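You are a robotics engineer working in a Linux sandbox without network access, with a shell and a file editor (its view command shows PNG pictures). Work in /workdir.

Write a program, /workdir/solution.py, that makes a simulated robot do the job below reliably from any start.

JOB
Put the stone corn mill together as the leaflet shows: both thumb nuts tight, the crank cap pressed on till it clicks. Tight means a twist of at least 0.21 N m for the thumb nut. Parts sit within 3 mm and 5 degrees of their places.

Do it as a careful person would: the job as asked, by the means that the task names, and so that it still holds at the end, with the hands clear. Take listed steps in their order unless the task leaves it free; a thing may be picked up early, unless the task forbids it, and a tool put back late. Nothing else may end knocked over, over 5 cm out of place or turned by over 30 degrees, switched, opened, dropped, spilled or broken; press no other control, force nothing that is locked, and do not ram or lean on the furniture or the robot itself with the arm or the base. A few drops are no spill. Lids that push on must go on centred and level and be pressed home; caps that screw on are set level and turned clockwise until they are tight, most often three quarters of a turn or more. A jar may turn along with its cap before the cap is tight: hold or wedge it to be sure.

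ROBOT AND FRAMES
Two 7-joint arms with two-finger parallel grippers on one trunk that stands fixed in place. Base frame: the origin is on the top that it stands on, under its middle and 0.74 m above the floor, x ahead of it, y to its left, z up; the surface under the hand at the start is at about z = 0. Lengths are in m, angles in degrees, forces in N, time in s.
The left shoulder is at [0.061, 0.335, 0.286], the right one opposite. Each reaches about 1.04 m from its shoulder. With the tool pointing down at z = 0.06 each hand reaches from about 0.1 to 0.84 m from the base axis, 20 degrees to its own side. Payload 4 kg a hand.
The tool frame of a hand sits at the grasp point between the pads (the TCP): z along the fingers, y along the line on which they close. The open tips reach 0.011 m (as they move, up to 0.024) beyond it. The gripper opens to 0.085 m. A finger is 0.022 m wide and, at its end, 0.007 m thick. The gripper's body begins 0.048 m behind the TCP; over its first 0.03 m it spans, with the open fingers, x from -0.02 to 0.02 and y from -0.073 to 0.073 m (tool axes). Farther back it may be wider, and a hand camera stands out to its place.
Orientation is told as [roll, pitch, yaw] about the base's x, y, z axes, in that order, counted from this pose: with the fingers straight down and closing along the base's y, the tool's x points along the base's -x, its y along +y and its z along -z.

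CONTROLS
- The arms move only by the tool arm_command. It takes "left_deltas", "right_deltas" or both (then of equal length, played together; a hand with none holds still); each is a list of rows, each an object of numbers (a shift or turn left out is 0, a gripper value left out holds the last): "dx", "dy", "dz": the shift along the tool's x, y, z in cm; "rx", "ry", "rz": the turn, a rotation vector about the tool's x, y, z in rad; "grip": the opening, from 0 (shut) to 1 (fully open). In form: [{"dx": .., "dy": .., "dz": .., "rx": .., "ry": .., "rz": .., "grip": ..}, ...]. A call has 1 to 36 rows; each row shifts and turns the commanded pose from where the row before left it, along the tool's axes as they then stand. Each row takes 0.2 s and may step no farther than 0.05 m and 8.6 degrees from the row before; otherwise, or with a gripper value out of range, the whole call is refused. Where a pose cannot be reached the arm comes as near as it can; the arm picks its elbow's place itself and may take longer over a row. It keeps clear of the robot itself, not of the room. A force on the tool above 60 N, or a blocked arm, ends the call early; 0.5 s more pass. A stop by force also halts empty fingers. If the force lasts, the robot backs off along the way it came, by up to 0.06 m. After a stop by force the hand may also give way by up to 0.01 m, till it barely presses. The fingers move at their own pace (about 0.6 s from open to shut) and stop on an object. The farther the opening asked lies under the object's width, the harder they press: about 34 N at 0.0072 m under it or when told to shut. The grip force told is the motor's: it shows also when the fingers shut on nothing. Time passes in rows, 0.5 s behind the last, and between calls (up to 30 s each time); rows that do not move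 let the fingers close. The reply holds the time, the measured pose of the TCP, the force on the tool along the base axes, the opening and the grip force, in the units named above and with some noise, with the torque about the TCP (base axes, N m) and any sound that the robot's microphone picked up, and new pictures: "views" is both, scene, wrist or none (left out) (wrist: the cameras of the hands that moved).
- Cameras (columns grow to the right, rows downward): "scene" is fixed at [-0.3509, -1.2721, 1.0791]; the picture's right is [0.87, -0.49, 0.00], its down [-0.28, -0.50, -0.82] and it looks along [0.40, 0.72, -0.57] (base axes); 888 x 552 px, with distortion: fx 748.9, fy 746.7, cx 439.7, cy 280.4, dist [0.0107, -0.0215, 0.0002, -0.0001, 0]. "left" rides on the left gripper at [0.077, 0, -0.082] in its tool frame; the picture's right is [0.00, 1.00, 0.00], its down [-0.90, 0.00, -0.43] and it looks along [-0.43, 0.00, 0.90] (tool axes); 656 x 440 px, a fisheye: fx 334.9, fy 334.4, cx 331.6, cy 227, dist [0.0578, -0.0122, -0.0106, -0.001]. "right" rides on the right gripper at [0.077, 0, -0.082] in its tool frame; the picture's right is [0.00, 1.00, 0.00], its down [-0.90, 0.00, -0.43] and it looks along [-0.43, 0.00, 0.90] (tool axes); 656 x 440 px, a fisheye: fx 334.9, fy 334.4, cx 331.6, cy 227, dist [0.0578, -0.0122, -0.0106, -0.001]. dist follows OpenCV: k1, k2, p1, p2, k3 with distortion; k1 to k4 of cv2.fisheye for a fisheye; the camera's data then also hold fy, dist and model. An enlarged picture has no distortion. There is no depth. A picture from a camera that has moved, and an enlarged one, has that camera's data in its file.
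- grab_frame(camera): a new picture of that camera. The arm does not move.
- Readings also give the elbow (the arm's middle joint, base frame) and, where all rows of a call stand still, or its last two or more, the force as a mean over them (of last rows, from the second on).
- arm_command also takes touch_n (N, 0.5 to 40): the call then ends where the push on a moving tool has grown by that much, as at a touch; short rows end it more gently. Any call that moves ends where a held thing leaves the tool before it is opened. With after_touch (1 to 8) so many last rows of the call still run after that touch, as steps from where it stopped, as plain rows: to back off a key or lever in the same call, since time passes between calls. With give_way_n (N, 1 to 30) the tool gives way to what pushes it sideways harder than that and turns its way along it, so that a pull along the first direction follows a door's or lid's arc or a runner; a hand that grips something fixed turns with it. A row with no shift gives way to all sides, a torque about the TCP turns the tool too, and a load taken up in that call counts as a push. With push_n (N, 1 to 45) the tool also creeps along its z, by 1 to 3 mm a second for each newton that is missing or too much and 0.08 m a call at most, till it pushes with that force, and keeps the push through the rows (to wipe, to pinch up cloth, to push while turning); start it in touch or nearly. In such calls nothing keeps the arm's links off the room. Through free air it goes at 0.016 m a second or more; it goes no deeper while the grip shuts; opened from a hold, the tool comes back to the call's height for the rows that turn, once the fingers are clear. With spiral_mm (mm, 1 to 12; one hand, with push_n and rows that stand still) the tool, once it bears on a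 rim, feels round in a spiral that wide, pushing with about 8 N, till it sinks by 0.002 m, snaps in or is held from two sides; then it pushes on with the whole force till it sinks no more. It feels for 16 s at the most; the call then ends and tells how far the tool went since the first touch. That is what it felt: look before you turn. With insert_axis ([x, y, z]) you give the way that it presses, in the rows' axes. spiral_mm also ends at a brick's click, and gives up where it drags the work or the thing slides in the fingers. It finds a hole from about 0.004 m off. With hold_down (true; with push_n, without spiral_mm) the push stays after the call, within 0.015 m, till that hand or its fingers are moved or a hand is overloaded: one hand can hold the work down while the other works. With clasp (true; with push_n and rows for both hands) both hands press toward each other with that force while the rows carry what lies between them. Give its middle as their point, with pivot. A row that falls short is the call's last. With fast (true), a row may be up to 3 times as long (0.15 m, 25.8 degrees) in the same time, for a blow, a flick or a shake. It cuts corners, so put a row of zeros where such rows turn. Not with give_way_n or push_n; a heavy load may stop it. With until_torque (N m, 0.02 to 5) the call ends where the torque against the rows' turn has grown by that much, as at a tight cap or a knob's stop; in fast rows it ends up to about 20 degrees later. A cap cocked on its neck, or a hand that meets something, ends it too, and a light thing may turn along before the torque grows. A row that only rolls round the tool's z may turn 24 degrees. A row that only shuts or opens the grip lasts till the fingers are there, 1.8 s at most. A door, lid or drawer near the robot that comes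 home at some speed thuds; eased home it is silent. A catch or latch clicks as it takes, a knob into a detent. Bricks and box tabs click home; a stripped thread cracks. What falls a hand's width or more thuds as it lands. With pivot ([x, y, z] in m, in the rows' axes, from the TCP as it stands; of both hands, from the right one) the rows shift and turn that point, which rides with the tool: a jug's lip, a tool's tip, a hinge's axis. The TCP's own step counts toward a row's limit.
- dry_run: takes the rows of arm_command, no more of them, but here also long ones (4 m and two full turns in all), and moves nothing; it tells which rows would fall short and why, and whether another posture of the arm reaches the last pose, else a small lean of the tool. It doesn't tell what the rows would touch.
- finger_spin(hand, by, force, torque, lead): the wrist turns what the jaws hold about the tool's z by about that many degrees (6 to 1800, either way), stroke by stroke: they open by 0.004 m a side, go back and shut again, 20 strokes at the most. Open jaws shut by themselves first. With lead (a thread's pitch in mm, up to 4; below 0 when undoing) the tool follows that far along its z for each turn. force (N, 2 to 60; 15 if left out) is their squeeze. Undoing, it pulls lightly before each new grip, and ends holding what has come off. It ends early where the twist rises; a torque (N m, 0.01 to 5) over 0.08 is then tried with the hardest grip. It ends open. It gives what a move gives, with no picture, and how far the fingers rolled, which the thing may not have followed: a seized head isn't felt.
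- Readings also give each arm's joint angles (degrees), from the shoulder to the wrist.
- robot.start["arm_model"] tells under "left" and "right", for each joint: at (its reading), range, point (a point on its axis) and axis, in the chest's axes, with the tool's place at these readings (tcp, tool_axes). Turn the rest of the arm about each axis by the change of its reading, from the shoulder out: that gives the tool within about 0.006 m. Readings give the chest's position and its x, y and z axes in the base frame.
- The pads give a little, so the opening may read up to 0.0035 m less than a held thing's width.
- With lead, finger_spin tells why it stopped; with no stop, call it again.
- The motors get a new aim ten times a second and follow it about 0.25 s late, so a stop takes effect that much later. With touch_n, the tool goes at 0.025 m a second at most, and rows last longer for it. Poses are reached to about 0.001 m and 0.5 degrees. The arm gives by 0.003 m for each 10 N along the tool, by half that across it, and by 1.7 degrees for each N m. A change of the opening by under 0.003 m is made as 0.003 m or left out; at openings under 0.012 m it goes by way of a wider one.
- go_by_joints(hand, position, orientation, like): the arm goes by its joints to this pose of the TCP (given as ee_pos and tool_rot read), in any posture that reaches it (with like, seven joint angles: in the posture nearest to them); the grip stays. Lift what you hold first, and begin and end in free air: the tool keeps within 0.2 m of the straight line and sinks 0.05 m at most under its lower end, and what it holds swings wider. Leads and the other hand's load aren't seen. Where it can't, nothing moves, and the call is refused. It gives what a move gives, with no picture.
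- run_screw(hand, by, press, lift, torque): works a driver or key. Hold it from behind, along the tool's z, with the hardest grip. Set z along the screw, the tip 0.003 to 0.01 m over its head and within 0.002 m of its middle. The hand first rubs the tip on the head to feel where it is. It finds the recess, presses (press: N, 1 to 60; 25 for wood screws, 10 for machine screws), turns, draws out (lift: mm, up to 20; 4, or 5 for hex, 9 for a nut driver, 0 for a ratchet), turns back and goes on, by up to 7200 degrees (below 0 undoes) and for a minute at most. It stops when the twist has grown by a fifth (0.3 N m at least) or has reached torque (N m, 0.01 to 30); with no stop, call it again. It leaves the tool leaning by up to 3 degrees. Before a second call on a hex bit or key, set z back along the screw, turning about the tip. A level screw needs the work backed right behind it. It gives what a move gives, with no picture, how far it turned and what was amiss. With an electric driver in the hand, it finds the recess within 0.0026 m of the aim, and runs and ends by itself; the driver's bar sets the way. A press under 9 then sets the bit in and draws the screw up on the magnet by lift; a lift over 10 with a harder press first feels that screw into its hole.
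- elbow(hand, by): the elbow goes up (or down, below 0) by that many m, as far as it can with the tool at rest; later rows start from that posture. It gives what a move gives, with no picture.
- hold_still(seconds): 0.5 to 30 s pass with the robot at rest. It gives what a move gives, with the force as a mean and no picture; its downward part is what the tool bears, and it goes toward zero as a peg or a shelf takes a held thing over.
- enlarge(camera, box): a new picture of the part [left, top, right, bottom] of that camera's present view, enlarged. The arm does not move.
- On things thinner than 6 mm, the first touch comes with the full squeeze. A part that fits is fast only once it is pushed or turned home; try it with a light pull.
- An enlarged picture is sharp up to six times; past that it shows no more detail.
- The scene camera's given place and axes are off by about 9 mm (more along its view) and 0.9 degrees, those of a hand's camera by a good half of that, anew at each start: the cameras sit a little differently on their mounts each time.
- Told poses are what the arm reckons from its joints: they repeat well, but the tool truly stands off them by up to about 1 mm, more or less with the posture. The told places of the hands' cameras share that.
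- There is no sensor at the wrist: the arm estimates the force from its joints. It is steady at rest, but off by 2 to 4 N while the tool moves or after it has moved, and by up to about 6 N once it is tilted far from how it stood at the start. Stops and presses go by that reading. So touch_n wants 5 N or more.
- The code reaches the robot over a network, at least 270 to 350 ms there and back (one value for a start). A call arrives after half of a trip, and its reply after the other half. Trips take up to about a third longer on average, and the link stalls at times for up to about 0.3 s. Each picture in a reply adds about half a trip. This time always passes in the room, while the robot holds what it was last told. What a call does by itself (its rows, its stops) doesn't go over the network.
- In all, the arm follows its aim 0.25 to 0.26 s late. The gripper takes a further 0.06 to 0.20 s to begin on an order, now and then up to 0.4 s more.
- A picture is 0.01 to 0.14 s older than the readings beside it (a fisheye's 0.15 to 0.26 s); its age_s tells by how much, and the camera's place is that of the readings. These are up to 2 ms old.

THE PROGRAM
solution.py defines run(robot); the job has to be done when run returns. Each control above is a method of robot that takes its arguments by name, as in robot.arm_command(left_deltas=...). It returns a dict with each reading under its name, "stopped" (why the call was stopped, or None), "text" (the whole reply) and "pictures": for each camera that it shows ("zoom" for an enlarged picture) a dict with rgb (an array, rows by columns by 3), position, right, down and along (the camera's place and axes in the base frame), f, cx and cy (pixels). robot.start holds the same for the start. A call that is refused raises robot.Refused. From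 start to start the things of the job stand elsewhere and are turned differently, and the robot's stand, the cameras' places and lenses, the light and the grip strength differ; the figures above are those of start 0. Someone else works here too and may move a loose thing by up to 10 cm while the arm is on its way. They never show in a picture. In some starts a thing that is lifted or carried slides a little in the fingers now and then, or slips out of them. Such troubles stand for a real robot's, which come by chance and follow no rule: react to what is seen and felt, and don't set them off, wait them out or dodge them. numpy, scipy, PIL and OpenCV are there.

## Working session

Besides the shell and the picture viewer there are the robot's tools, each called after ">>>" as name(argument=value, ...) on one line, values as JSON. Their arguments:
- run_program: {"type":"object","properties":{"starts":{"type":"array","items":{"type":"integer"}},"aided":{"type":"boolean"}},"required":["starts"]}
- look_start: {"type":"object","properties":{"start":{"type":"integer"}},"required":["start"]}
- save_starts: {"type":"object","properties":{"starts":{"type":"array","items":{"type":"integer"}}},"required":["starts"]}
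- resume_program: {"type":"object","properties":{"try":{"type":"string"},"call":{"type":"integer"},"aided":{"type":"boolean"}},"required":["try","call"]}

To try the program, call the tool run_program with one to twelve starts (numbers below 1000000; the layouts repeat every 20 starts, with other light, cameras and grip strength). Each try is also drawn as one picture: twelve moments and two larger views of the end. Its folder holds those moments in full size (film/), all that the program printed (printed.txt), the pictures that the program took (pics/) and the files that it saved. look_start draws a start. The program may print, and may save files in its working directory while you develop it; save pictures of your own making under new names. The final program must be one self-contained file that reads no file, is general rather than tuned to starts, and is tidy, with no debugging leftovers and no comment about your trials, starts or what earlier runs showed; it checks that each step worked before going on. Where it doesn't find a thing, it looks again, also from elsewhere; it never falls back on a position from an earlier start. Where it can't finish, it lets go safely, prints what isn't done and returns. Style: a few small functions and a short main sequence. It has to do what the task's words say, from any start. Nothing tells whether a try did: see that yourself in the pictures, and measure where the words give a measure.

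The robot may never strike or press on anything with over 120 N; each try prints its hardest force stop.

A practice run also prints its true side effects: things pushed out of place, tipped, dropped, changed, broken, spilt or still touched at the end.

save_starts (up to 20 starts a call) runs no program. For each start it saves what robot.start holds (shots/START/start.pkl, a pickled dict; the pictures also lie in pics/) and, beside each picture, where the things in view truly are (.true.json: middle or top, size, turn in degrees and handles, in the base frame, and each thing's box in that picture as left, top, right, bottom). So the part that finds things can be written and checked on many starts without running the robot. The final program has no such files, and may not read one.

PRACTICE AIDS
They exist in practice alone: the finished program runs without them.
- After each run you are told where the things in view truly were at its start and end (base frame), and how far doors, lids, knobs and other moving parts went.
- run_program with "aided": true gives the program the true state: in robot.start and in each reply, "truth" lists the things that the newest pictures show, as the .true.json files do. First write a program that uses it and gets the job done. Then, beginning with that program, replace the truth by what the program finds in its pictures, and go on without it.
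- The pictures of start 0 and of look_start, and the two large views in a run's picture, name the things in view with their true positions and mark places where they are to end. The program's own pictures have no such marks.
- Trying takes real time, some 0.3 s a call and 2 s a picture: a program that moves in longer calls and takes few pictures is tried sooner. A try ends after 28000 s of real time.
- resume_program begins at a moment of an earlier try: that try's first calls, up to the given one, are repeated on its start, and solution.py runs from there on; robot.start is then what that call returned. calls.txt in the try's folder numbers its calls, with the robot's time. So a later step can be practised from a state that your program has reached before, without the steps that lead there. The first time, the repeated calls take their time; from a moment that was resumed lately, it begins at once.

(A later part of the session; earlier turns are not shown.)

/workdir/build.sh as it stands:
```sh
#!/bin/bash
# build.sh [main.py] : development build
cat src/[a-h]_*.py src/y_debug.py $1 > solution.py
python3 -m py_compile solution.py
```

>>> run_program(starts=[200,201,202,203,204,205,206,207,208,209,210,211])

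```text
start 200: the program ran to its end; ended at 1048 s after 382 calls; force stops 0; side effects: none; picture: runs/023_start200/film.png
truly, at the start (base frame, m): masa pan middle [0.52, 0.31, 0.027], turned -158.0 degrees; mill spindle middle [0.482, 0.125, 0.097], turned -90.0 degrees; lower millstone middle [0.277, 0.275, 0.029], turned -90.0 degrees; upper millstone middle [0.277, 0.14, 0.03], turned -90.0 degrees; feed worm middle [0.503, -0.019, 0.041], turned 131.0 degrees; spacer sleeve middle [0.376, -0.242, 0.03], turned -102.0 degrees; spacer sleeve middle [0.223, -0.338, 0.03], turned 103.0 degrees; mill hopper middle [0.462, -0.302, 0.035], turned -90.0 degrees; mill crank middle [0.332, -0.297, 0.034], turned -90.0 degrees; thumb nut middle [0.281, -0.338, 0.021], turned 169.0 degrees; thumb nut middle [0.311, -0.396, 0.021], turned 57.0 degrees; crank cap middle [0.25, -0.087, 0.02], turned -166.0 degrees; mill leaflet middle [0.663, -0.078, 0.133], turned -88.0 degrees; mill foot middle [0.372, -0.04, 0.078], turned -90.0 degrees; white parts board middle [0.372, -0.04, 0.024], turned -90.0 degrees
truly, at the end (base frame, m): masa pan middle [0.371, -0.041, 0.045], turned 126.0 degrees; mill spindle middle [0.372, -0.04, 0.115], turned -91.0 degrees; lower millstone middle [0.373, -0.04, 0.083], turned -75.0 degrees; upper millstone middle [0.374, -0.039, 0.104], turned -75.0 degrees; feed worm middle [0.373, -0.04, 0.129], turned 130.0 degrees; spacer sleeve middle [0.372, -0.136, 0.104], turned -79.0 degrees; spacer sleeve middle [0.373, 0.056, 0.104], turned -78.0 degrees; mill hopper middle [0.373, -0.04, 0.145], turned -90.0 degrees; mill crank middle [0.33, -0.039, 0.193], turned 179.0 degrees; thumb nut middle [0.372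, -0.136, 0.136], turned 173.0 degrees; thumb nut middle [0.372, 0.056, 0.136], turned 62.0 degrees; crank cap middle [0.372, -0.04, 0.197], turned -147.0 degrees; red salsa jar middle [0.252, -0.535, 0.036], turned -100.0 degrees; green salsa jar middle [0.272, -0.625, 0.036], turned -98.0 degrees; masa flour box middle [0.292, -0.73, 0.038], turned -7.0 degrees
the mill is assembled

start 201: the program ran to its end; ended at 1020 s after 378 calls; force stops 0; side effects: none; picture: runs/023_start201/film.png
truly, at the start (base frame, m): masa pan middle [0.42, 0.276, 0.027], turned -126.0 degrees; mill spindle middle [0.432, 0.075, 0.097], turned -90.0 degrees; lower millstone middle [0.227, 0.225, 0.029], turned -90.0 degrees; upper millstone middle [0.227, 0.09, 0.03], turned -90.0 degrees; feed worm middle [0.475, -0.173, 0.041], turned 57.0 degrees; spacer sleeve middle [0.323, -0.343, 0.03], turned -155.0 degrees; spacer sleeve middle [0.173, -0.242, 0.03], turned -36.0 degrees; mill hopper middle [0.412, -0.352, 0.035], turned -90.0 degrees; mill crank middle [0.282, -0.347, 0.034], turned -90.0 degrees; thumb nut middle [0.214, -0.254, 0.021], turned -92.0 degrees; thumb nut middle [0.324, -0.409, 0.021], turned -74.0 degrees; crank cap middle [0.208, 0.007, 0.02], turned -153.0 degrees; mill leaflet middle [0.613, -0.081, 0.133], turned -90.0 degrees; mill foot middle [0.322, -0.09, 0.078], turned -90.0 degrees; white parts board middle [0.322, -0.09, 0.024], turned -90.0 degrees
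truly, at the end (base frame, m): masa pan middle [0.322, -0.09, 0.045], turned -170.0 degrees; mill spindle middle [0.323, -0.09, 0.115], turned -90.0 degrees; lower millstone middle [0.323, -0.09, 0.083], turned -66.0 degrees; upper millstone middle [0.323, -0.09, 0.104], turned 45.0 degrees; feed worm middle [0.323, -0.09, 0.129], turned 87.0 degrees; spacer sleeve middle [0.323, -0.186, 0.104], turned -126.0 degrees; spacer sleeve middle [0.323, 0.006, 0.104], turned -51.0 degrees; mill hopper middle [0.321, -0.09, 0.145], turned 90.0 degrees; mill crank middle [0.28, -0.09, 0.193], turned 180.0 degrees; thumb nut middle [0.322, 0.006, 0.136], turned -157.0 degrees; thumb nut middle [0.322, -0.186, 0.136], turned -24.0 degrees; crank cap middle [0.322, -0.09, 0.197], turned 177.0 degrees; red salsa jar middle [0.202, -0.585, 0.036], turned -100.0 degrees; green salsa jar middle [0.222, -0.675, 0.036], turned -98.0 degrees; masa flour box middle [0.242, -0.78, 0.038], turned -7.0 degrees
the mill is assembled

start 202: the program ran to its end; ended at 1363 s after 501 calls; force stops 0; side effects: none; picture: runs/023_start202/film.png
truly, at the start (base frame, m): masa pan middle [0.469, 0.311, 0.027], turned -137.0 degrees; mill spindle middle [0.482, 0.125, 0.097], turned -90.0 degrees; lower millstone middle [0.278, 0.312, 0.029], turned -173.0 degrees; upper millstone middle [0.277, 0.14, 0.03], turned -90.0 degrees; feed worm middle [0.372, -0.199, 0.041], turned -10.0 degrees; spacer sleeve middle [0.291, -0.309, 0.03], turned 37.0 degrees; spacer sleeve middle [0.453, -0.262, 0.03], turned -4.0 degrees; mill hopper middle [0.493, -0.357, 0.035], turned 0.0 degrees; mill crank middle [0.262, -0.382, 0.034], turned -149.0 degrees; thumb nut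 middle [0.254, -0.05, 0.021], turned -77.0 degrees; thumb nut middle [0.267, -0.161, 0.021], turned 177.0 degrees; crank cap middle [0.223, -0.138, 0.02], turned 92.0 degrees; mill leaflet middle [0.676, -0.061, 0.133], turned -89.0 degrees; mill foot middle [0.372, -0.04, 0.078], turned -90.0 degrees; white parts board middle [0.372, -0.04, 0.024], turned -90.0 degrees
truly, at the end (base frame, m): masa pan middle [0.373, -0.04, 0.045], turned 179.0 degrees; mill spindle middle [0.373, -0.04, 0.115], turned -91.0 degrees; lower millstone middle [0.373, -0.04, 0.083], turned -156.0 degrees; upper millstone middle [0.373, -0.04, 0.104], turned -75.0 degrees; feed worm middle [0.373, -0.04, 0.129], turned -11.0 degrees; spacer sleeve middle [0.372, -0.136, 0.104], turned -8.0 degrees; spacer sleeve middle [0.372, 0.056, 0.104], turned 85.0 degrees; mill hopper middle [0.373, -0.04, 0.145], turned 90.0 degrees; mill crank middle [0.33, -0.04, 0.194], turned 179.0 degrees; thumb nut middle [0.372, -0.136, 0.136], turned -22.0 degrees; thumb nut middle [0.372, 0.056, 0.136], turned 153.0 degrees; crank cap middle [0.373, -0.04, 0.197], turned 119.0 degrees; red salsa jar middle [0.252, -0.535, 0.036], turned -100.0 degrees; green salsa jar middle [0.272, -0.625, 0.036], turned -98.0 degrees; masa flour box middle [0.292, -0.73, 0.038], turned -7.0 degrees
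the part slipped out of the fingers
the part slipped out of the fingers
the part slipped out of the fingers
the part slipped out of the fingers
the mill is assembled

start 203: the program ran to its end; ended at 1061 s after 397 calls; force stops 0; side effects: none; picture: runs/023_start203/film.png
truly, at the start (base frame, m): masa pan middle [0.389, 0.376, 0.027], turned -82.0 degrees; mill spindle middle [0.432, 0.175, 0.097], turned -90.0 degrees; lower millstone middle [0.196, 0.322, 0.029], turned -62.0 degrees; upper millstone middle [0.227, 0.19, 0.03], turned -90.0 degrees; feed worm middle [0.324, 0.187, 0.041], turned 70.0 degrees; spacer sleeve middle [0.182, 0.049, 0.03], turned -7.0 degrees; spacer sleeve middle [0.191, -0.102, 0.03], turned 103.0 degrees; mill hopper middle [0.412, -0.252, 0.035], turned -90.0 degrees; mill crank middle [0.238, -0.259, 0.034], turned -170.0 degrees; thumb nut middle [0.292, -0.355, 0.021], turned -92.0 degrees; thumb nut middle [0.215, -0.357, 0.021], turned 82.0 degrees; crank cap middle [0.207, -0.002, 0.02], turned -109.0 degrees; mill leaflet middle [0.612, -0.078, 0.133], turned -87.0 degrees; mill foot middle [0.322, 0.01, 0.078], turned -90.0 degrees; white parts board middle [0.322, 0.01, 0.024], turned -90.0 degrees
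truly, at the end (base frame, m): masa pan middle [0.322, 0.01, 0.045], turned -143.0 degrees; mill spindle middle [0.322, 0.01, 0.115], turned -90.0 degrees; lower millstone middle [0.323, 0.01, 0.083], turned -7.0 degrees; upper millstone middle [0.322, 0.009, 0.104], turned -60.0 degrees; feed worm middle [0.322, 0.01, 0.129], turned 55.0 degrees; spacer sleeve middle [0.322, 0.107, 0.104], turned -22.0 degrees; spacer sleeve middle [0.322, -0.086, 0.104], turned 118.0 degrees; mill hopper middle [0.322, 0.01, 0.145], turned -90.0 degrees; mill crank middle [0.278, 0.01, 0.193], turned -180.0 degrees; thumb nut middle [0.322, 0.106, 0.136], turned -104.0 degrees; thumb nut middle [0.322, -0.086, 0.136], turned -133.0 degrees; crank cap middle [0.321, 0.01, 0.197], turned -49.0 degrees; red salsa jar middle [0.202, -0.485, 0.036], turned -100.0 degrees; green salsa jar middle [0.222, -0.575, 0.036], turned -98.0 degrees; masa flour box middle [0.242, -0.68, 0.038], turned -7.0 degrees
the mill is assembled

start 204: the program ran to its end; ended at 1372 s after 504 calls; force stops 0; side effects: none; picture: runs/023_start204/film.png
truly, at the start (base frame, m): masa pan middle [0.453, 0.285, 0.027], turned -179.0 degrees; mill spindle middle [0.482, 0.125, 0.097], turned -90.0 degrees; lower millstone middle [0.286, 0.294, 0.029], turned -104.0 degrees; upper millstone middle [0.277, 0.14, 0.03], turned -90.0 degrees; feed worm middle [0.526, 0.019, 0.041], turned 92.0 degrees; spacer sleeve middle [0.255, -0.026, 0.03], turned -94.0 degrees; spacer sleeve middle [0.246, -0.121, 0.03], turned -138.0 degrees; mill hopper middle [0.492, -0.346, 0.035], turned -91.0 degrees; mill crank middle [0.34, -0.395, 0.034], turned -45.0 degrees; thumb nut middle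 [0.297, -0.295, 0.021], turned -52.0 degrees; thumb nut middle [0.39, -0.305, 0.021], turned -71.0 degrees; crank cap middle [0.321, -0.227, 0.02], turned 2.0 degrees; mill foot middle [0.372, -0.04, 0.078], turned -90.0 degrees; mill leaflet middle [0.671, 0.082, 0.133], turned -90.0 degrees; white parts board middle [0.372, -0.04, 0.024], turned -90.0 degrees
truly, at the end (base frame, m): masa pan middle [0.372, -0.04, 0.045], turned 136.0 degrees; mill spindle middle [0.372, -0.04, 0.115], turned -91.0 degrees; lower millstone middle [0.373, -0.04, 0.083], turned -97.0 degrees; upper millstone middle [0.372, -0.041, 0.104], turned -75.0 degrees; feed worm middle [0.373, -0.04, 0.129], turned 66.0 degrees; spacer sleeve middle [0.372, 0.056, 0.104], turned -110.0 degrees; spacer sleeve middle [0.373, -0.136, 0.104], turned -127.0 degrees; mill hopper middle [0.371, -0.04, 0.145], turned 90.0 degrees; mill crank middle [0.329, -0.04, 0.193], turned 179.0 degrees; thumb nut middle [0.372, -0.136, 0.136], turned -37.0 degrees; thumb nut middle [0.372, 0.056, 0.136], turned -36.0 degrees; crank cap middle [0.372, -0.04, 0.197], turned 32.0 degrees; red salsa jar middle [0.252, -0.535, 0.036], turned -100.0 degrees; green salsa jar middle [0.272, -0.625, 0.036], turned -98.0 degrees; masa flour box middle [0.292, -0.73, 0.038], turned -7.0 degrees; mill leaflet middle [0.671, 0.082, 0.133], turned -90.0 degrees
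the part slipped out of the fingers
the hopper does not go down
the part slipped out of the fingers
the mill is assembled

start 205: the program ran to its end; ended at 1242 s after 457 calls; force stops 0; side effects: none; picture: runs/023_start205/film.png
truly, at the start (base frame, m): masa pan middle [0.509, 0.295, 0.027], turned 109.0 degrees; mill spindle middle [0.482, 0.125, 0.097], turned -90.0 degrees; lower millstone middle [0.269, 0.309, 0.029], turned 14.0 degrees; upper millstone middle [0.277, 0.14, 0.03], turned -90.0 degrees; feed worm middle [0.51, -0.022, 0.041], turned 129.0 degrees; spacer sleeve middle [0.251, -0.407, 0.03], turned 176.0 degrees; spacer sleeve middle [0.232, -0.236, 0.03], turned -15.0 degrees; mill hopper middle [0.485, -0.366, 0.035], turned -151.0 degrees; mill crank middle [0.332, -0.297, 0.034], turned -90.0 degrees; thumb nut middle [0.276, -0.329, 0.021], turned -138.0 degrees; thumb nut middle [0.31, -0.391, 0.021], turned -16.0 degrees; crank cap middle [0.257, 0.03, 0.02], turned -41.0 degrees; mill leaflet middle [0.662, -0.04, 0.133], turned -90.0 degrees; mill foot middle [0.372, -0.04, 0.078], turned -90.0 degrees; white parts board middle [0.372, -0.04, 0.024], turned -90.0 degrees
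truly, at the end (base frame, m): masa pan middle [0.373, -0.041, 0.045], turned 34.0 degrees; mill spindle middle [0.372, -0.04, 0.115], turned 0.0 degrees; lower millstone middle [0.372, -0.04, 0.083], turned 20.0 degrees; upper millstone middle [0.372, -0.039, 0.104], turned -86.0 degrees; feed worm middle [0.372, -0.04, 0.129], turned 128.0 degrees; spacer sleeve middle [0.372, 0.056, 0.104], turned 160.0 degrees; spacer sleeve middle [0.372, -0.135, 0.104], turned -15.0 degrees; mill hopper middle [0.371, -0.04, 0.145], turned -90.0 degrees; mill crank middle [0.328, -0.04, 0.193], turned 180.0 degrees; thumb nut middle [0.372, -0.136, 0.136], turned -148.0 degrees; thumb nut middle [0.372, 0.056, 0.136], turned -10.0 degrees; crank cap middle [0.371, -0.04, 0.197], turned -85.0 degrees; red salsa jar middle [0.252, -0.535, 0.036], turned -100.0 degrees; green salsa jar middle [0.272, -0.625, 0.036], turned -98.0 degrees; masa flour box middle [0.292, -0.73, 0.038], turned -7.0 degrees
the crank does not go down
the mill is assembled

start 206: the program ran to its end; ended at 1255 s after 419 calls; force stops 0; side effects: none; picture: runs/023_start206/film.png
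truly, at the start (base frame, m): masa pan middle [0.479, 0.313, 0.027], turned 127.0 degrees; mill spindle middle [0.482, 0.125, 0.097], turned -90.0 degrees; lower millstone middle [0.266, 0.302, 0.029], turned -147.0 degrees; upper millstone middle [0.277, 0.14, 0.03], turned -90.0 degrees; feed worm middle [0.492, -0.142, 0.041], turned -8.0 degrees; spacer sleeve middle [0.277, -0.308, 0.03], turned 138.0 degrees; spacer sleeve middle [0.311, -0.257, 0.03], turned -19.0 degrees; mill hopper middle [0.462, -0.302, 0.035], turned -90.0 degrees; mill crank middle [0.236, -0.123, 0.034], turned -72.0 degrees; thumb nut middle [0.346, -0.343, 0.021], turned -106.0 degrees; thumb nut middle [0.267, -0.378, 0.021], turned -90.0 degrees; crank cap middle [0.229, -0.338, 0.02], turned -74.0 degrees; mill leaflet middle [0.664, -0.027, 0.133], turned -87.0 degrees; mill foot middle [0.372, -0.04, 0.078], turned -90.0 degrees; white parts board middle [0.372, -0.04, 0.024], turned -90.0 degrees; red salsa jar middle [0.252, -0.535, 0.036], turned -100.0 degrees
truly, at the end (base frame, m): masa pan middle [0.372, -0.04, 0.045], turned 83.0 degrees; mill spindle middle [0.372, -0.039, 0.115], turned -87.0 degrees; lower millstone middle [0.373, -0.039, 0.083], turned -133.0 degrees; upper millstone middle [0.373, -0.039, 0.104], turned -90.0 degrees; feed worm middle [0.372, -0.039, 0.129], turned 37.0 degrees; spacer sleeve middle [0.373, 0.056, 0.104], turned 64.0 degrees; spacer sleeve middle [0.373, -0.136, 0.104], turned -4.0 degrees; mill hopper middle [0.367, -0.037, 0.144], turned -76.0 degrees; mill crank middle [0.236, -0.123, 0.034], turned -72.0 degrees; thumb nut middle [0.346, -0.343, 0.021], turned -106.0 degrees; thumb nut middle [0.267, -0.378, 0.021],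 turned -90.0 degrees; crank cap middle [0.229, -0.338, 0.02], turned -74.0 degrees; red salsa jar middle [0.252, -0.535, 0.036], turned -100.0 degrees; green salsa jar middle [0.272, -0.625, 0.036], turned -98.0 degrees; masa flour box middle [0.292, -0.73, 0.038], turned -7.0 degrees
the upper stone is not where it was
the hopper does not show on its seat
the hopper was not found
the hopper was not found
the hopper was not found
the hopper was not found
gave up on the hopper
not fitted: hopper, thumb nut, thumb nut, crank, cap

start 207: the program ran to its end; ended at 1049 s after 387 calls; force stops 0; side effects: none; picture: runs/023_start207/film.png
truly, at the start (base frame, m): masa pan middle [0.442, 0.255, 0.027], turned -90.0 degrees; mill spindle middle [0.482, 0.125, 0.097], turned -90.0 degrees; lower millstone middle [0.227, 0.318, 0.029], turned -26.0 degrees; upper millstone middle [0.248, 0.178, 0.03], turned -84.0 degrees; feed worm middle [0.526, -0.008, 0.041], turned -65.0 degrees; spacer sleeve middle [0.353, 0.122, 0.03], turned -28.0 degrees; spacer sleeve middle [0.227, -0.026, 0.03], turned -51.0 degrees; mill hopper middle [0.45, -0.405, 0.035], turned -85.0 degrees; mill crank middle [0.404, -0.249, 0.034], turned 13.0 degrees; thumb nut middle [0.289, -0.279, 0.021], turned 162.0 degrees; thumb nut middle [0.223, -0.356, 0.021], turned 2.0 degrees; crank cap middle [0.27, -0.36, 0.02], turned 52.0 degrees; mill foot middle [0.372, -0.04, 0.078], turned -90.0 degrees; white parts board middle [0.372, -0.04, 0.024], turned -90.0 degrees; mill leaflet middle [0.665, -0.046, 0.133], turned -93.0 degrees
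truly, at the end (base frame, m): masa pan middle [0.373, -0.04, 0.045], turned -120.0 degrees; mill spindle middle [0.372, -0.04, 0.115], turned -90.0 degrees; lower millstone middle [0.373, -0.04, 0.083], turned 3.0 degrees; upper millstone middle [0.373, -0.039, 0.104], turned 81.0 degrees; feed worm middle [0.373, -0.039, 0.129], turned -50.0 degrees; spacer sleeve middle [0.372, -0.136, 0.104], turned -84.0 degrees; spacer sleeve middle [0.372, 0.056, 0.104], turned -35.0 degrees; mill hopper middle [0.372, -0.039, 0.145], turned 90.0 degrees; mill crank middle [0.329, -0.039, 0.193], turned 180.0 degrees; thumb nut middle [0.372, 0.056, 0.136], turned 140.0 degrees; thumb nut middle [0.372, -0.136, 0.136], turned 129.0 degrees; crank cap middle [0.372, -0.04, 0.197], turned 170.0 degrees; red salsa jar middle [0.252, -0.535, 0.036], turned -100.0 degrees; green salsa jar middle [0.272, -0.625, 0.036], turned -98.0 degrees; masa flour box middle [0.292, -0.73, 0.038], turned -7.0 degrees
the mill is assembled

start 208: the program ran to its end; ended at 1110 s after 404 calls; force stops 0; side effects: none; picture: runs/023_start208/film.png
truly, at the start (base frame, m): masa pan middle [0.381, 0.248, 0.027], turned -85.0 degrees; mill spindle middle [0.432, 0.075, 0.097], turned -90.0 degrees; lower millstone middle [0.21, 0.271, 0.029], turned -108.0 degrees; upper millstone middle [0.179, 0.028, 0.03], turned -174.0 degrees; feed worm middle [0.432, -0.162, 0.041], turned -30.0 degrees; spacer sleeve middle [0.186, -0.09, 0.03], turned -15.0 degrees; spacer sleeve middle [0.256, -0.36, 0.03], turned -43.0 degrees; mill hopper middle [0.412, -0.352, 0.035], turned -90.0 degrees; mill crank middle [0.274, -0.445, 0.034], turned 147.0 degrees; thumb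 nut middle [0.319, -0.313, 0.021], turned 99.0 degrees; thumb nut middle [0.178, -0.414, 0.021], turned 47.0 degrees; crank cap middle [0.203, -0.236, 0.02], turned -118.0 degrees; mill leaflet middle [0.617, -0.121, 0.133], turned -91.0 degrees; mill foot middle [0.322, -0.09, 0.078], turned -90.0 degrees; white parts board middle [0.322, -0.09, 0.024], turned -90.0 degrees; red salsa jar middle [0.202, -0.585, 0.036], turned -100.0 degrees
truly, at the end (base frame, m): masa pan middle [0.321, -0.09, 0.045], turned -130.0 degrees; mill spindle middle [0.322, -0.09, 0.115], turned -89.0 degrees; lower millstone middle [0.323, -0.09, 0.083], turned -78.0 degrees; upper millstone middle [0.322, -0.091, 0.104], turned -159.0 degrees; feed worm middle [0.323, -0.09, 0.129], turned 0.0 degrees; spacer sleeve middle [0.322, 0.006, 0.104], turned 1.0 degrees; spacer sleeve middle [0.322, -0.185, 0.104], turned -88.0 degrees; mill hopper middle [0.322, -0.09, 0.145], turned 90.0 degrees; mill crank middle [0.28, -0.091, 0.193], turned -179.0 degrees; thumb nut middle [0.322, 0.006, 0.136], turned 137.0 degrees; thumb nut middle [0.322, -0.186, 0.136], turned 27.0 degrees; crank cap middle [0.322, -0.091, 0.197], turned -57.0 degrees; red salsa jar middle [0.202, -0.585, 0.036], turned -100.0 degrees; green salsa jar middle [0.222, -0.675, 0.036], turned -98.0 degrees; masa flour box middle [0.242, -0.78, 0.038], turned -7.0 degrees
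the mill is assembled

start 209: the program ran to its end; ended at 1131 s after 424 calls; force stops 0; side effects: none; picture: runs/023_start209/film.png
truly, at the start (base frame, m): masa pan middle [0.48, 0.314, 0.027], turned 27.0 degrees; mill spindle middle [0.482, 0.125, 0.097], turned -90.0 degrees; lower millstone middle [0.225, 0.31, 0.029], turned -35.0 degrees; upper millstone middle [0.277, 0.14, 0.03], turned -90.0 degrees; feed worm middle [0.492, 0.027, 0.041], turned -87.0 degrees; spacer sleeve middle [0.247, -0.062, 0.03], turned 0.0 degrees; spacer sleeve middle [0.277, -0.261, 0.03], turned -63.0 degrees; mill hopper middle [0.462, -0.302, 0.035], turned -90.0 degrees; mill crank middle [0.333, -0.315, 0.034], turned -4.0 degrees; thumb nut middle [0.267, -0.187, 0.021], turned 16.0 degrees; thumb nut middle [0.302, -0.375, 0.021], turned 38.0 degrees; crank cap middle [0.247, -0.002, 0.02], turned -61.0 degrees; mill leaflet middle [0.659, -0.039, 0.133], turned -91.0 degrees; mill foot middle [0.372, -0.04, 0.078], turned -90.0 degrees; white parts board middle [0.372, -0.04, 0.024], turned -90.0 degrees
truly, at the end (base frame, m): masa pan middle [0.373, -0.041, 0.045], turned -18.0 degrees; mill spindle middle [0.373, -0.04, 0.115], turned -90.0 degrees; lower millstone middle [0.373, -0.04, 0.083], turned -7.0 degrees; upper millstone middle [0.374, -0.039, 0.104], turned -75.0 degrees; feed worm middle [0.373, -0.04, 0.129], turned -103.0 degrees; spacer sleeve middle [0.372, -0.136, 0.104], turned -16.0 degrees; spacer sleeve middle [0.372, 0.056, 0.104], turned -66.0 degrees; mill hopper middle [0.372, -0.04, 0.145], turned -90.0 degrees; mill crank middle [0.331, -0.04, 0.194], turned -180.0 degrees; thumb nut middle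 [0.372, 0.056, 0.136], turned 72.0 degrees; thumb nut middle [0.372, -0.136, 0.136], turned 7.0 degrees; crank cap middle [0.374, -0.039, 0.197], turned 164.0 degrees; red salsa jar middle [0.252, -0.535, 0.036], turned -100.0 degrees; green salsa jar middle [0.272, -0.625, 0.036], turned -98.0 degrees; masa flour box middle [0.292, -0.73, 0.038], turned -7.0 degrees
the mill is assembled

start 210: the program ran to its end; ended at 978 s after 364 calls; force stops 0; side effects: none; picture: runs/023_start210/film.png
truly, at the start (base frame, m): masa pan middle [0.442, 0.255, 0.027], turned -90.0 degrees; mill spindle middle [0.482, 0.125, 0.097], turned -90.0 degrees; lower millstone middle [0.277, 0.275, 0.029], turned -90.0 degrees; upper millstone middle [0.277, 0.14, 0.03], turned -90.0 degrees; feed worm middle [0.53, 0.079, 0.041], turned -169.0 degrees; spacer sleeve middle [0.32, -0.199, 0.03], turned 177.0 degrees; spacer sleeve middle [0.23, -0.318, 0.03], turned 147.0 degrees; mill hopper middle [0.459, -0.334, 0.035], turned 79.0 degrees; mill crank middle [0.303, -0.29, 0.034], turned -90.0 degrees; thumb nut middle [0.251, -0.119, 0.021], turned 10.0 degrees; thumb nut middle [0.226, -0.187, 0.021], turned 90.0 degrees; crank cap middle [0.253, 0.026, 0.02], turned 15.0 degrees; mill foot middle [0.372, -0.04, 0.078], turned -90.0 degrees; mill leaflet middle [0.667, 0.007, 0.133], turned -87.0 degrees; white parts board middle [0.372, -0.04, 0.024], turned -90.0 degrees
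truly, at the end (base frame, m): masa pan middle [0.373, -0.039, 0.045], turned -120.0 degrees; mill spindle middle [0.372, -0.04, 0.115], turned -89.0 degrees; lower millstone middle [0.373, -0.04, 0.083], turned -75.0 degrees; upper millstone middle [0.373, -0.04, 0.104], turned -75.0 degrees; feed worm middle [0.373, -0.04, 0.129], turned 175.0 degrees; spacer sleeve middle [0.373, -0.136, 0.104], turned 133.0 degrees; spacer sleeve middle [0.372, 0.056, 0.104], turned -42.0 degrees; mill hopper middle [0.372, -0.04, 0.145], turned 90.0 degrees; mill crank middle [0.33, -0.04, 0.193], turned -179.0 degrees; thumb nut middle [0.372, 0.056, 0.136], turned 2.0 degrees; thumb nut middle [0.372, -0.136, 0.136], turned 53.0 degrees; crank cap middle [0.372, -0.04, 0.197], turned -30.0 degrees; red salsa jar middle [0.252, -0.535, 0.036], turned -100.0 degrees; green salsa jar middle [0.272, -0.625, 0.036], turned -98.0 degrees; masa flour box middle [0.292, -0.73, 0.038], turned -7.0 degrees
the mill is assembled

start 211: the program ran to its end; ended at 485 s after 176 calls; force stops 0; side effects: none; picture: runs/023_start211/film.png
truly, at the start (base frame, m): masa pan middle [0.442, 0.305, 0.027], turned -90.0 degrees; mill spindle middle [0.482, 0.175, 0.097], turned -90.0 degrees; lower millstone middle [0.25, 0.352, 0.029], turned 145.0 degrees; upper millstone middle [0.277, 0.19, 0.03], turned -90.0 degrees; feed worm middle [0.525, 0.202, 0.041], turned 5.0 degrees; spacer sleeve middle [0.293, -0.284, 0.03], turned 116.0 degrees; spacer sleeve middle [0.226, -0.075, 0.03], turned -38.0 degrees; mill hopper middle [0.462, -0.252, 0.035], turned -90.0 degrees; mill crank middle [0.322, -0.181, 0.034], turned 26.0 degrees; thumb nut middle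 [0.31, -0.332, 0.021], turned -30.0 degrees; thumb nut middle [0.247, -0.281, 0.021], turned 170.0 degrees; crank cap middle [0.228, -0.185, 0.02], turned 91.0 degrees; mill foot middle [0.372, 0.01, 0.078], turned -90.0 degrees; white parts board middle [0.372, 0.01, 0.024], turned -90.0 degrees; mill leaflet middle [0.653, 0.016, 0.133], turned -91.0 degrees
truly, at the end (base frame, m): masa pan middle [0.371, 0.009, 0.045], turned -135.0 degrees; mill spindle middle [0.401, 0.21, 0.035], turned -110.0 degrees; lower millstone middle [0.25, 0.352, 0.029], turned 145.0 degrees; upper millstone middle [0.277, 0.19, 0.03], turned -90.0 degrees; feed worm middle [0.525, 0.202, 0.041], turned 5.0 degrees; spacer sleeve middle [0.293, -0.284, 0.03], turned 116.0 degrees; spacer sleeve middle [0.226, -0.075, 0.03], turned -38.0 degrees; mill hopper middle [0.462, -0.252, 0.035], turned -90.0 degrees; mill crank middle [0.322, -0.181, 0.034], turned 26.0 degrees; thumb nut middle [0.31, -0.332, 0.021], turned -30.0 degrees; thumb nut middle [0.247, -0.281, 0.021], turned 170.0 degrees; crank cap middle [0.228, -0.185, 0.02], turned 91.0 degrees; red salsa jar middle [0.252, -0.485, 0.036], turned -100.0 degrees; green salsa jar middle [0.272, -0.575, 0.036], turned -98.0 degrees; masa flour box middle [0.292, -0.68, 0.038], turned -7.0 degrees; mill foot middle [0.372, 0.01, 0.078], turned -90.0 degrees
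the spindle is not in the fingers
the left arm did not get where it was to go
the spindle is not in the fingers
the spindle is not in the fingers
the spindle is not in the fingers
gave up on the spindle
not fitted: spindle, lower stone, upper stone, worm, sleeve, sleeve, hopper, thumb nut, thumb nut, crank, cap
```

View /workdir/runs/023_start206/film.png

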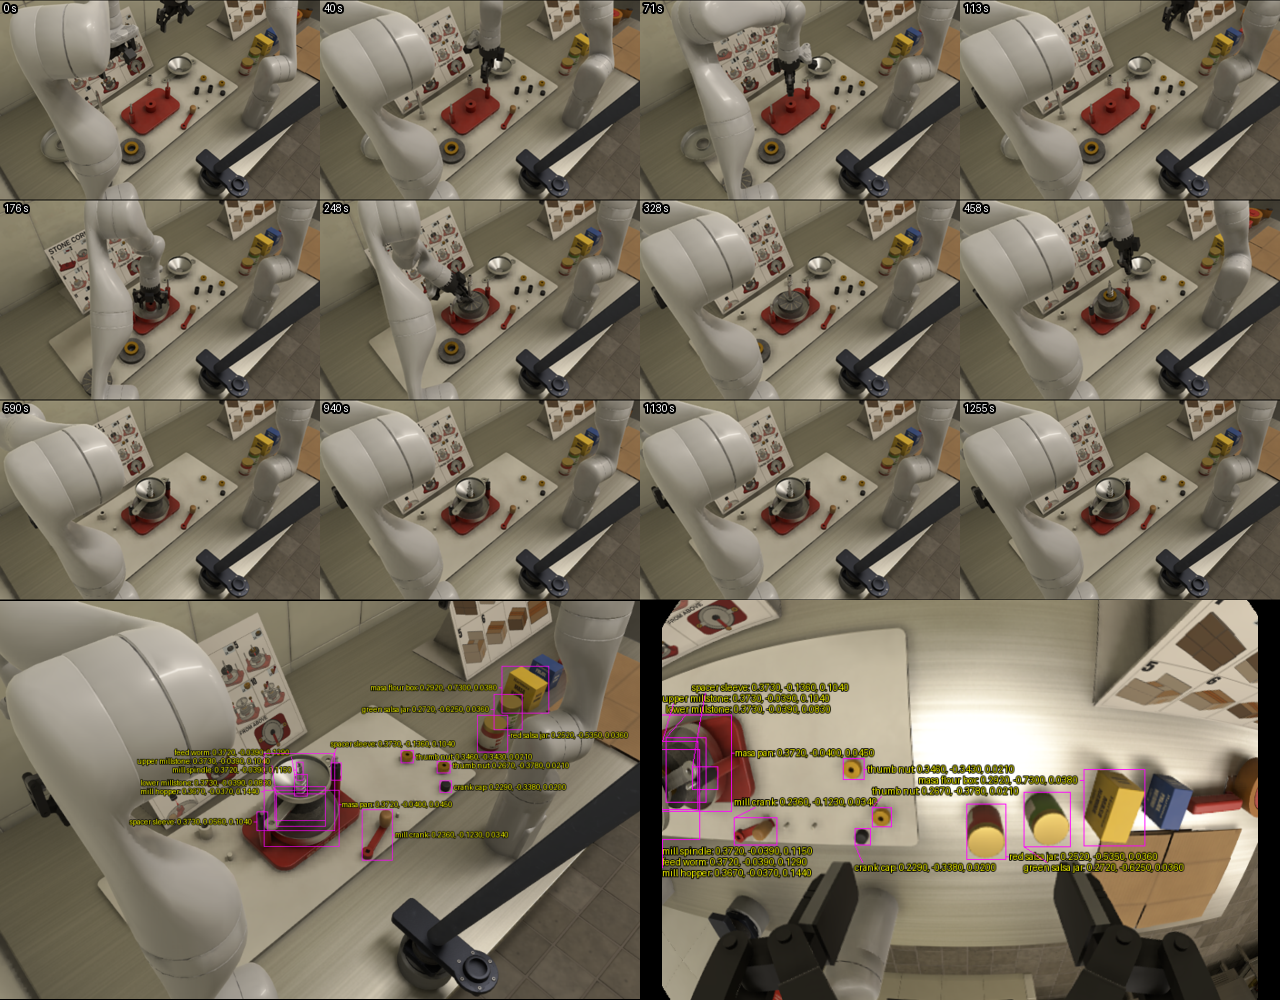

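View /workdir/runs/023_start211/film.png

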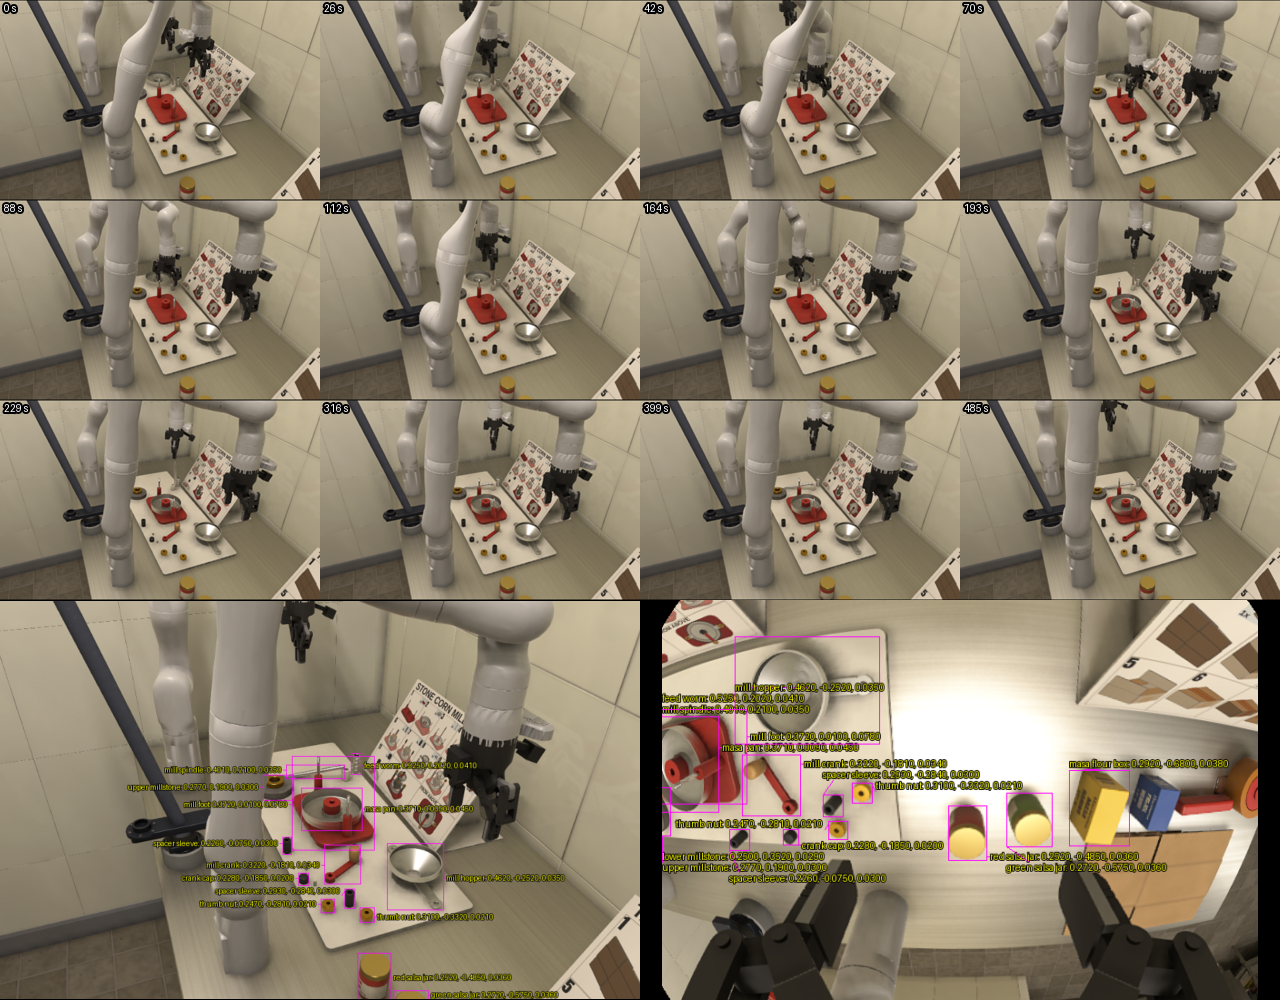

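```bash
cd /workdir; ls runs/023_start211 runs/023_start211/pics | head -80; sed -n 60,110p runs/023_start211/calls.txt | cut -c1-220
```

```text
runs/023_start211:
calls.txt
film
film.png
pics
printed.txt
solution.py

runs/023_start211/pics:
000_left.json
000_left.png
000_right.json
000_right.png
000_scene.json
000_scene.png
005_left.json
005_left.png
006_right.json
006_right.png
010_right.json
010_right.png
012_zoom.json
012_zoom.png
013_zoom.json
013_zoom.png
016_zoom.json
016_zoom.png
018_zoom.json
018_zoom.png
019_zoom.json
019_zoom.png
022_zoom.json
022_zoom.png
023_zoom.json
023_zoom.png
026_zoom.json
026_zoom.png
027_zoom.json
027_zoom.png
028_zoom.json
028_zoom.png
034_left.json
034_left.png
036_zoom.json
036_zoom.png
037_zoom.json
037_zoom.png
040_zoom.json
040_zoom.png
042_zoom.json
042_zoom.png
043_zoom.json
043_zoom.png
046_zoom.json
046_zoom.png
047_zoom.json
047_zoom.png
050_zoom.json
050_zoom.png
051_zoom.json
051_zoom.png
052_zoom.json
052_zoom.png
056_left.json
056_left.png
058_left.json
058_left.png
061_left.json
061_left.png
066_right.json
066_right.png
068_right.json
068_right.png
071_right.json
071_right.png
076_zoom.json
076_zoom.png
084_zoom.json
084_zoom.png
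090_zoom.json
60 163.8 s arm_command
61 165.5 s arm_command
62 166.9 s arm_command
63 172.8 s arm_command
64 173.1 s enlarge
65 175.3 s arm_command
66 181.0 s arm_command
67 182.5 s arm_command
68 184.1 s arm_command
69 184.5 s enlarge
70 186.9 s arm_command
71 190.8 s arm_command
72 191.2 s enlarge
73 193.3 s arm_command
74 198.0 s arm_command
75 199.7 s arm_command
76 201.8 s arm_command
77 205.3 s arm_command
78 205.7 s enlarge
79 207.7 s arm_command
80 209.8 s arm_command
81 211.5 s arm_command
82 213.5 s arm_command
83 216.9 s arm_command
84 218.2 s arm_command
85 219.9 s arm_command
86 222.0 s arm_command
87 223.3 s arm_command
88 225.6 s arm_command
89 226.0 s enlarge
90 227.9 s arm_command
91 229.4 s arm_command
92 230.9 s arm_command
93 232.4 s arm_command
94 233.8 s arm_command
95 235.2 s arm_command
96 236.5 s arm_command
97 237.8 s arm_command
98 239.5 s arm_command
99 242.6 s arm_command
100 243.0 s grab_frame
101 246.1 s arm_command
102 246.4 s grab_frame
103 249.8 s arm_command
104 250.2 s grab_frame
105 252.8 s arm_command
106 254.1 s arm_command
107 259.1 s arm_command
108 259.5 s grab_frame
109 262.8 s arm_command
110 263.1 s grab_frame
```

```bash
cd /workdir && ./build.sh && cat lg.sh slips.sh
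```

```text
#!/bin/bash
# lg.sh rundir-prefix [from-pattern] : compact log
sed -e 's/stopped in row \([0-9]*\) ([a-z]* hand): the force on the tool changed.*/TOUCH/' -e 's/stopped in row \([0-9]*\) ([a-z]* hand): the torque grew.*/TORQUE/' -e 's/stopped in row \([0-9]*\) ([a-z]* hand): TOUCH.*/TOUCH/' -e 's/ q\[[^]]*\]//' -e 's/, /,/g' runs/$1/log.txt | awk -v p="${2:-.}" '$0~p{f=1} f' | cut -c1-${W:-170}
#!/bin/bash
for f in runs/$1*/log.txt; do awk -v f=$f '/===== [a-z]/ && !/recover/{p=$2" "$3} /left the tool/{match($0,/row [0-9]+/); r=substr($0,RSTART,RLENGTH); match($0,/p\[[^]]*\]/); print substr(f,6,12), p, r, substr($0,RSTART,RLENGTH)} /^PRINT/ && !/slipped|assembled/{print substr(f,6,12), $0} /^NOW/{print "      ", $0} /in hand/{ if (match($0,/in hand [0-9.]+ \[[^]]*\]/)) { s=substr($0,RSTART,RLENGTH); n=split(s,a,/[][,]/); if (a[4]>3 || a[4]<-3) {match($0,/true-seen \[[^]]*\] tilt [0-9]*/); print substr(f,6,12), p, "SLID", s, substr($0,RSTART,RLENGTH)}}}' $f; done
```

>>> run_program(starts=[211,206,205,204], aided=true)

```text
start 211: the program ran to its end; ended at 1362 s after 523 calls; force stops 0; side effects: none; picture: runs/024_start211/film.png
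truly, at the start (base frame, m): masa pan middle [0.442, 0.305, 0.027], turned -90.0 degrees; mill spindle middle [0.482, 0.175, 0.097], turned -90.0 degrees; lower millstone middle [0.25, 0.352, 0.029], turned 145.0 degrees; upper millstone middle [0.277, 0.19, 0.03], turned -90.0 degrees; feed worm middle [0.525, 0.202, 0.041], turned 5.0 degrees; spacer sleeve middle [0.293, -0.284, 0.03], turned 116.0 degrees; spacer sleeve middle [0.226, -0.075, 0.03], turned -38.0 degrees; mill hopper middle [0.462, -0.252, 0.035], turned -90.0 degrees; mill crank middle [0.322, -0.181, 0.034], turned 26.0 degrees; thumb nut middle [0.31, -0.332, 0.021], turned -30.0 degrees; thumb nut middle [0.247, -0.281, 0.021], turned 170.0 degrees; crank cap middle [0.228, -0.185, 0.02], turned 91.0 degrees; mill foot middle [0.372, 0.01, 0.078], turned -90.0 degrees; white parts board middle [0.372, 0.01, 0.024], turned -90.0 degrees; mill leaflet middle [0.653, 0.016, 0.133], turned -91.0 degrees
truly, at the end (base frame, m): masa pan middle [0.373, 0.009, 0.045], turned -135.0 degrees; mill spindle middle [0.373, 0.01, 0.115], turned -89.0 degrees; lower millstone middle [0.373, 0.01, 0.083], turned 161.0 degrees; upper millstone middle [0.372, 0.01, 0.104], turned -75.0 degrees; feed worm middle [0.373, 0.01, 0.129], turned -40.0 degrees; spacer sleeve middle [0.372, -0.086, 0.104], turned 132.0 degrees; spacer sleeve middle [0.372, 0.106, 0.104], turned -8.0 degrees; mill hopper middle [0.372, 0.01, 0.145], turned -90.0 degrees; mill crank middle [0.33, 0.009, 0.193], turned -179.0 degrees; thumb nut middle [0.372, -0.086, 0.136], turned -4.0 degrees; thumb nut middle [0.372, 0.106, 0.136], turned 177.0 degrees; crank cap middle [0.373, 0.009, 0.197], turned 107.0 degrees; red salsa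 jar middle [0.252, -0.485, 0.036], turned -100.0 degrees; green salsa jar middle [0.272, -0.575, 0.036], turned -98.0 degrees; masa flour box middle [0.292, -0.68, 0.038], turned -7.0 degrees; mill foot middle [0.372, 0.01, 0.078], turned -90.0 degrees
the part slipped out of the fingers
the mill is assembled

start 206: the program ran to its end; ended at 1227 s after 465 calls; force stops 0; side effects: none; picture: runs/024_start206/film.png
truly, at the start (base frame, m): masa pan middle [0.479, 0.313, 0.027], turned 127.0 degrees; mill spindle middle [0.482, 0.125, 0.097], turned -90.0 degrees; lower millstone middle [0.266, 0.302, 0.029], turned -147.0 degrees; upper millstone middle [0.277, 0.14, 0.03], turned -90.0 degrees; feed worm middle [0.492, -0.142, 0.041], turned -8.0 degrees; spacer sleeve middle [0.277, -0.308, 0.03], turned 138.0 degrees; spacer sleeve middle [0.311, -0.257, 0.03], turned -19.0 degrees; mill hopper middle [0.462, -0.302, 0.035], turned -90.0 degrees; mill crank middle [0.236, -0.123, 0.034], turned -72.0 degrees; thumb nut middle [0.346, -0.343, 0.021], turned -106.0 degrees; thumb nut middle [0.267, -0.378, 0.021], turned -90.0 degrees; crank cap middle [0.229, -0.338, 0.02], turned -74.0 degrees; mill leaflet middle [0.664, -0.027, 0.133], turned -87.0 degrees; mill foot middle [0.372, -0.04, 0.078], turned -90.0 degrees; white parts board middle [0.372, -0.04, 0.024], turned -90.0 degrees; red salsa jar middle [0.252, -0.535, 0.036], turned -100.0 degrees
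truly, at the end (base frame, m): masa pan middle [0.372, -0.04, 0.045], turned 83.0 degrees; mill spindle middle [0.371, -0.04, 0.115], turned -1.0 degrees; lower millstone middle [0.372, -0.04, 0.083], turned -143.0 degrees; upper millstone middle [0.372, -0.04, 0.104], turned -86.0 degrees; feed worm middle [0.371, -0.04, 0.129], turned 24.0 degrees; spacer sleeve middle [0.373, 0.056, 0.104], turned 64.0 degrees; spacer sleeve middle [0.372, -0.135, 0.104], turned 17.0 degrees; mill hopper middle [0.371, -0.04, 0.145], turned -90.0 degrees; mill crank middle [0.327, -0.039, 0.193], turned 179.0 degrees; thumb nut middle [0.372, 0.056, 0.136], turned -72.0 degrees; thumb nut middle [0.372, -0.136, 0.136], turned 36.0 degrees; crank cap middle [0.37, -0.04, 0.197], turned -105.0 degrees; red salsa jar middle [0.252, -0.535, 0.036], turned -100.0 degrees; green salsa jar middle [0.272, -0.625, 0.036], turned -98.0 degrees; masa flour box middle [0.292, -0.73, 0.038], turned -7.0 degrees
the crank does not go down
the mill is assembled

start 205: the program ran to its end; ended at 994 s after 371 calls; force stops 0; side effects: none; picture: runs/024_start205/film.png
truly, at the start (base frame, m): masa pan middle [0.509, 0.295, 0.027], turned 109.0 degrees; mill spindle middle [0.482, 0.125, 0.097], turned -90.0 degrees; lower millstone middle [0.269, 0.309, 0.029], turned 14.0 degrees; upper millstone middle [0.277, 0.14, 0.03], turned -90.0 degrees; feed worm middle [0.51, -0.022, 0.041], turned 129.0 degrees; spacer sleeve middle [0.251, -0.407, 0.03], turned 176.0 degrees; spacer sleeve middle [0.232, -0.236, 0.03], turned -15.0 degrees; mill hopper middle [0.485, -0.366, 0.035], turned -151.0 degrees; mill crank middle [0.332, -0.297, 0.034], turned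 -90.0 degrees; thumb nut middle [0.276, -0.329, 0.021], turned -138.0 degrees; thumb nut middle [0.31, -0.391, 0.021], turned -16.0 degrees; crank cap middle [0.257, 0.03, 0.02], turned -41.0 degrees; mill leaflet middle [0.662, -0.04, 0.133], turned -90.0 degrees; mill foot middle [0.372, -0.04, 0.078], turned -90.0 degrees; white parts board middle [0.372, -0.04, 0.024], turned -90.0 degrees
truly, at the end (base frame, m): masa pan middle [0.371, -0.04, 0.045], turned 33.0 degrees; mill spindle middle [0.372, -0.04, 0.115], turned -90.0 degrees; lower millstone middle [0.373, -0.04, 0.083], turned 29.0 degrees; upper millstone middle [0.371, -0.041, 0.104], turned -75.0 degrees; feed worm middle [0.372, -0.04, 0.129], turned 135.0 degrees; spacer sleeve middle [0.372, 0.057, 0.104], turned 164.0 degrees; spacer sleeve middle [0.373, -0.136, 0.104], turned -15.0 degrees; mill hopper middle [0.371, -0.04, 0.145], turned -90.0 degrees; mill crank middle [0.329, -0.04, 0.193], turned 180.0 degrees; thumb nut middle [0.372, -0.136, 0.136], turned -146.0 degrees; thumb nut middle [0.372, 0.056, 0.136], turned -10.0 degrees; crank cap middle [0.371, -0.04, 0.197], turned -71.0 degrees; red salsa jar middle [0.252, -0.535, 0.036], turned -100.0 degrees; green salsa jar middle [0.272, -0.625, 0.036], turned -98.0 degrees; masa flour box middle [0.292, -0.73, 0.038], turned -7.0 degrees
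the mill is assembled

start 204: the program ran to its end; ended at 1548 s after 638 calls; force stops 0; side effects: none; picture: runs/024_start204/film.png
truly, at the start (base frame, m): masa pan middle [0.453, 0.285, 0.027], turned -179.0 degrees; mill spindle middle [0.482, 0.125, 0.097], turned -90.0 degrees; lower millstone middle [0.286, 0.294, 0.029], turned -104.0 degrees; upper millstone middle [0.277, 0.14, 0.03], turned -90.0 degrees; feed worm middle [0.526, 0.019, 0.041], turned 92.0 degrees; spacer sleeve middle [0.255, -0.026, 0.03], turned -94.0 degrees; spacer sleeve middle [0.246, -0.121, 0.03], turned -138.0 degrees; mill hopper middle [0.492, -0.346, 0.035], turned -91.0 degrees; mill crank middle [0.34, -0.395, 0.034], turned -45.0 degrees; thumb nut middle [0.297, -0.295, 0.021], turned -52.0 degrees; thumb nut middle [0.39, -0.305, 0.021], turned -71.0 degrees; crank cap middle [0.321, -0.227, 0.02], turned 2.0 degrees; mill foot middle [0.372, -0.04, 0.078], turned -90.0 degrees; mill leaflet middle [0.671, 0.082, 0.133], turned -90.0 degrees; white parts board middle [0.372, -0.04, 0.024], turned -90.0 degrees
truly, at the end (base frame, m): masa pan middle [0.373, -0.04, 0.045], turned 136.0 degrees; mill spindle middle [0.372, -0.04, 0.115], turned -92.0 degrees; lower millstone middle [0.373, -0.04, 0.083], turned -97.0 degrees; upper millstone middle [0.373, -0.039, 0.104], turned -75.0 degrees; feed worm middle [0.373, -0.04, 0.129], turned 68.0 degrees; spacer sleeve middle [0.372, -0.136, 0.104], turned -82.0 degrees; spacer sleeve middle [0.372, 0.056, 0.104], turned -110.0 degrees; mill hopper middle [0.371, -0.04, 0.145], turned -90.0 degrees; mill crank middle [0.329, -0.038, 0.193], turned 178.0 degrees; thumb nut middle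 [0.372, -0.136, 0.136], turned -82.0 degrees; thumb nut middle [0.372, 0.056, 0.136], turned -35.0 degrees; crank cap middle [0.388, -0.023, 0.144], turned -105.0 degrees; red salsa jar middle [0.252, -0.535, 0.036], turned -100.0 degrees; green salsa jar middle [0.272, -0.625, 0.036], turned -98.0 degrees; masa flour box middle [0.292, -0.73, 0.038], turned -7.0 degrees; mill leaflet middle [0.671, 0.082, 0.133], turned -90.0 degrees
the thumb nut is not in the fingers
the part slipped out of the fingers
the cap did not click
the cap was not found
the cap is not where it was
the cap is not where it was
the cap was not found
gave up on the cap
not fitted: cap
```

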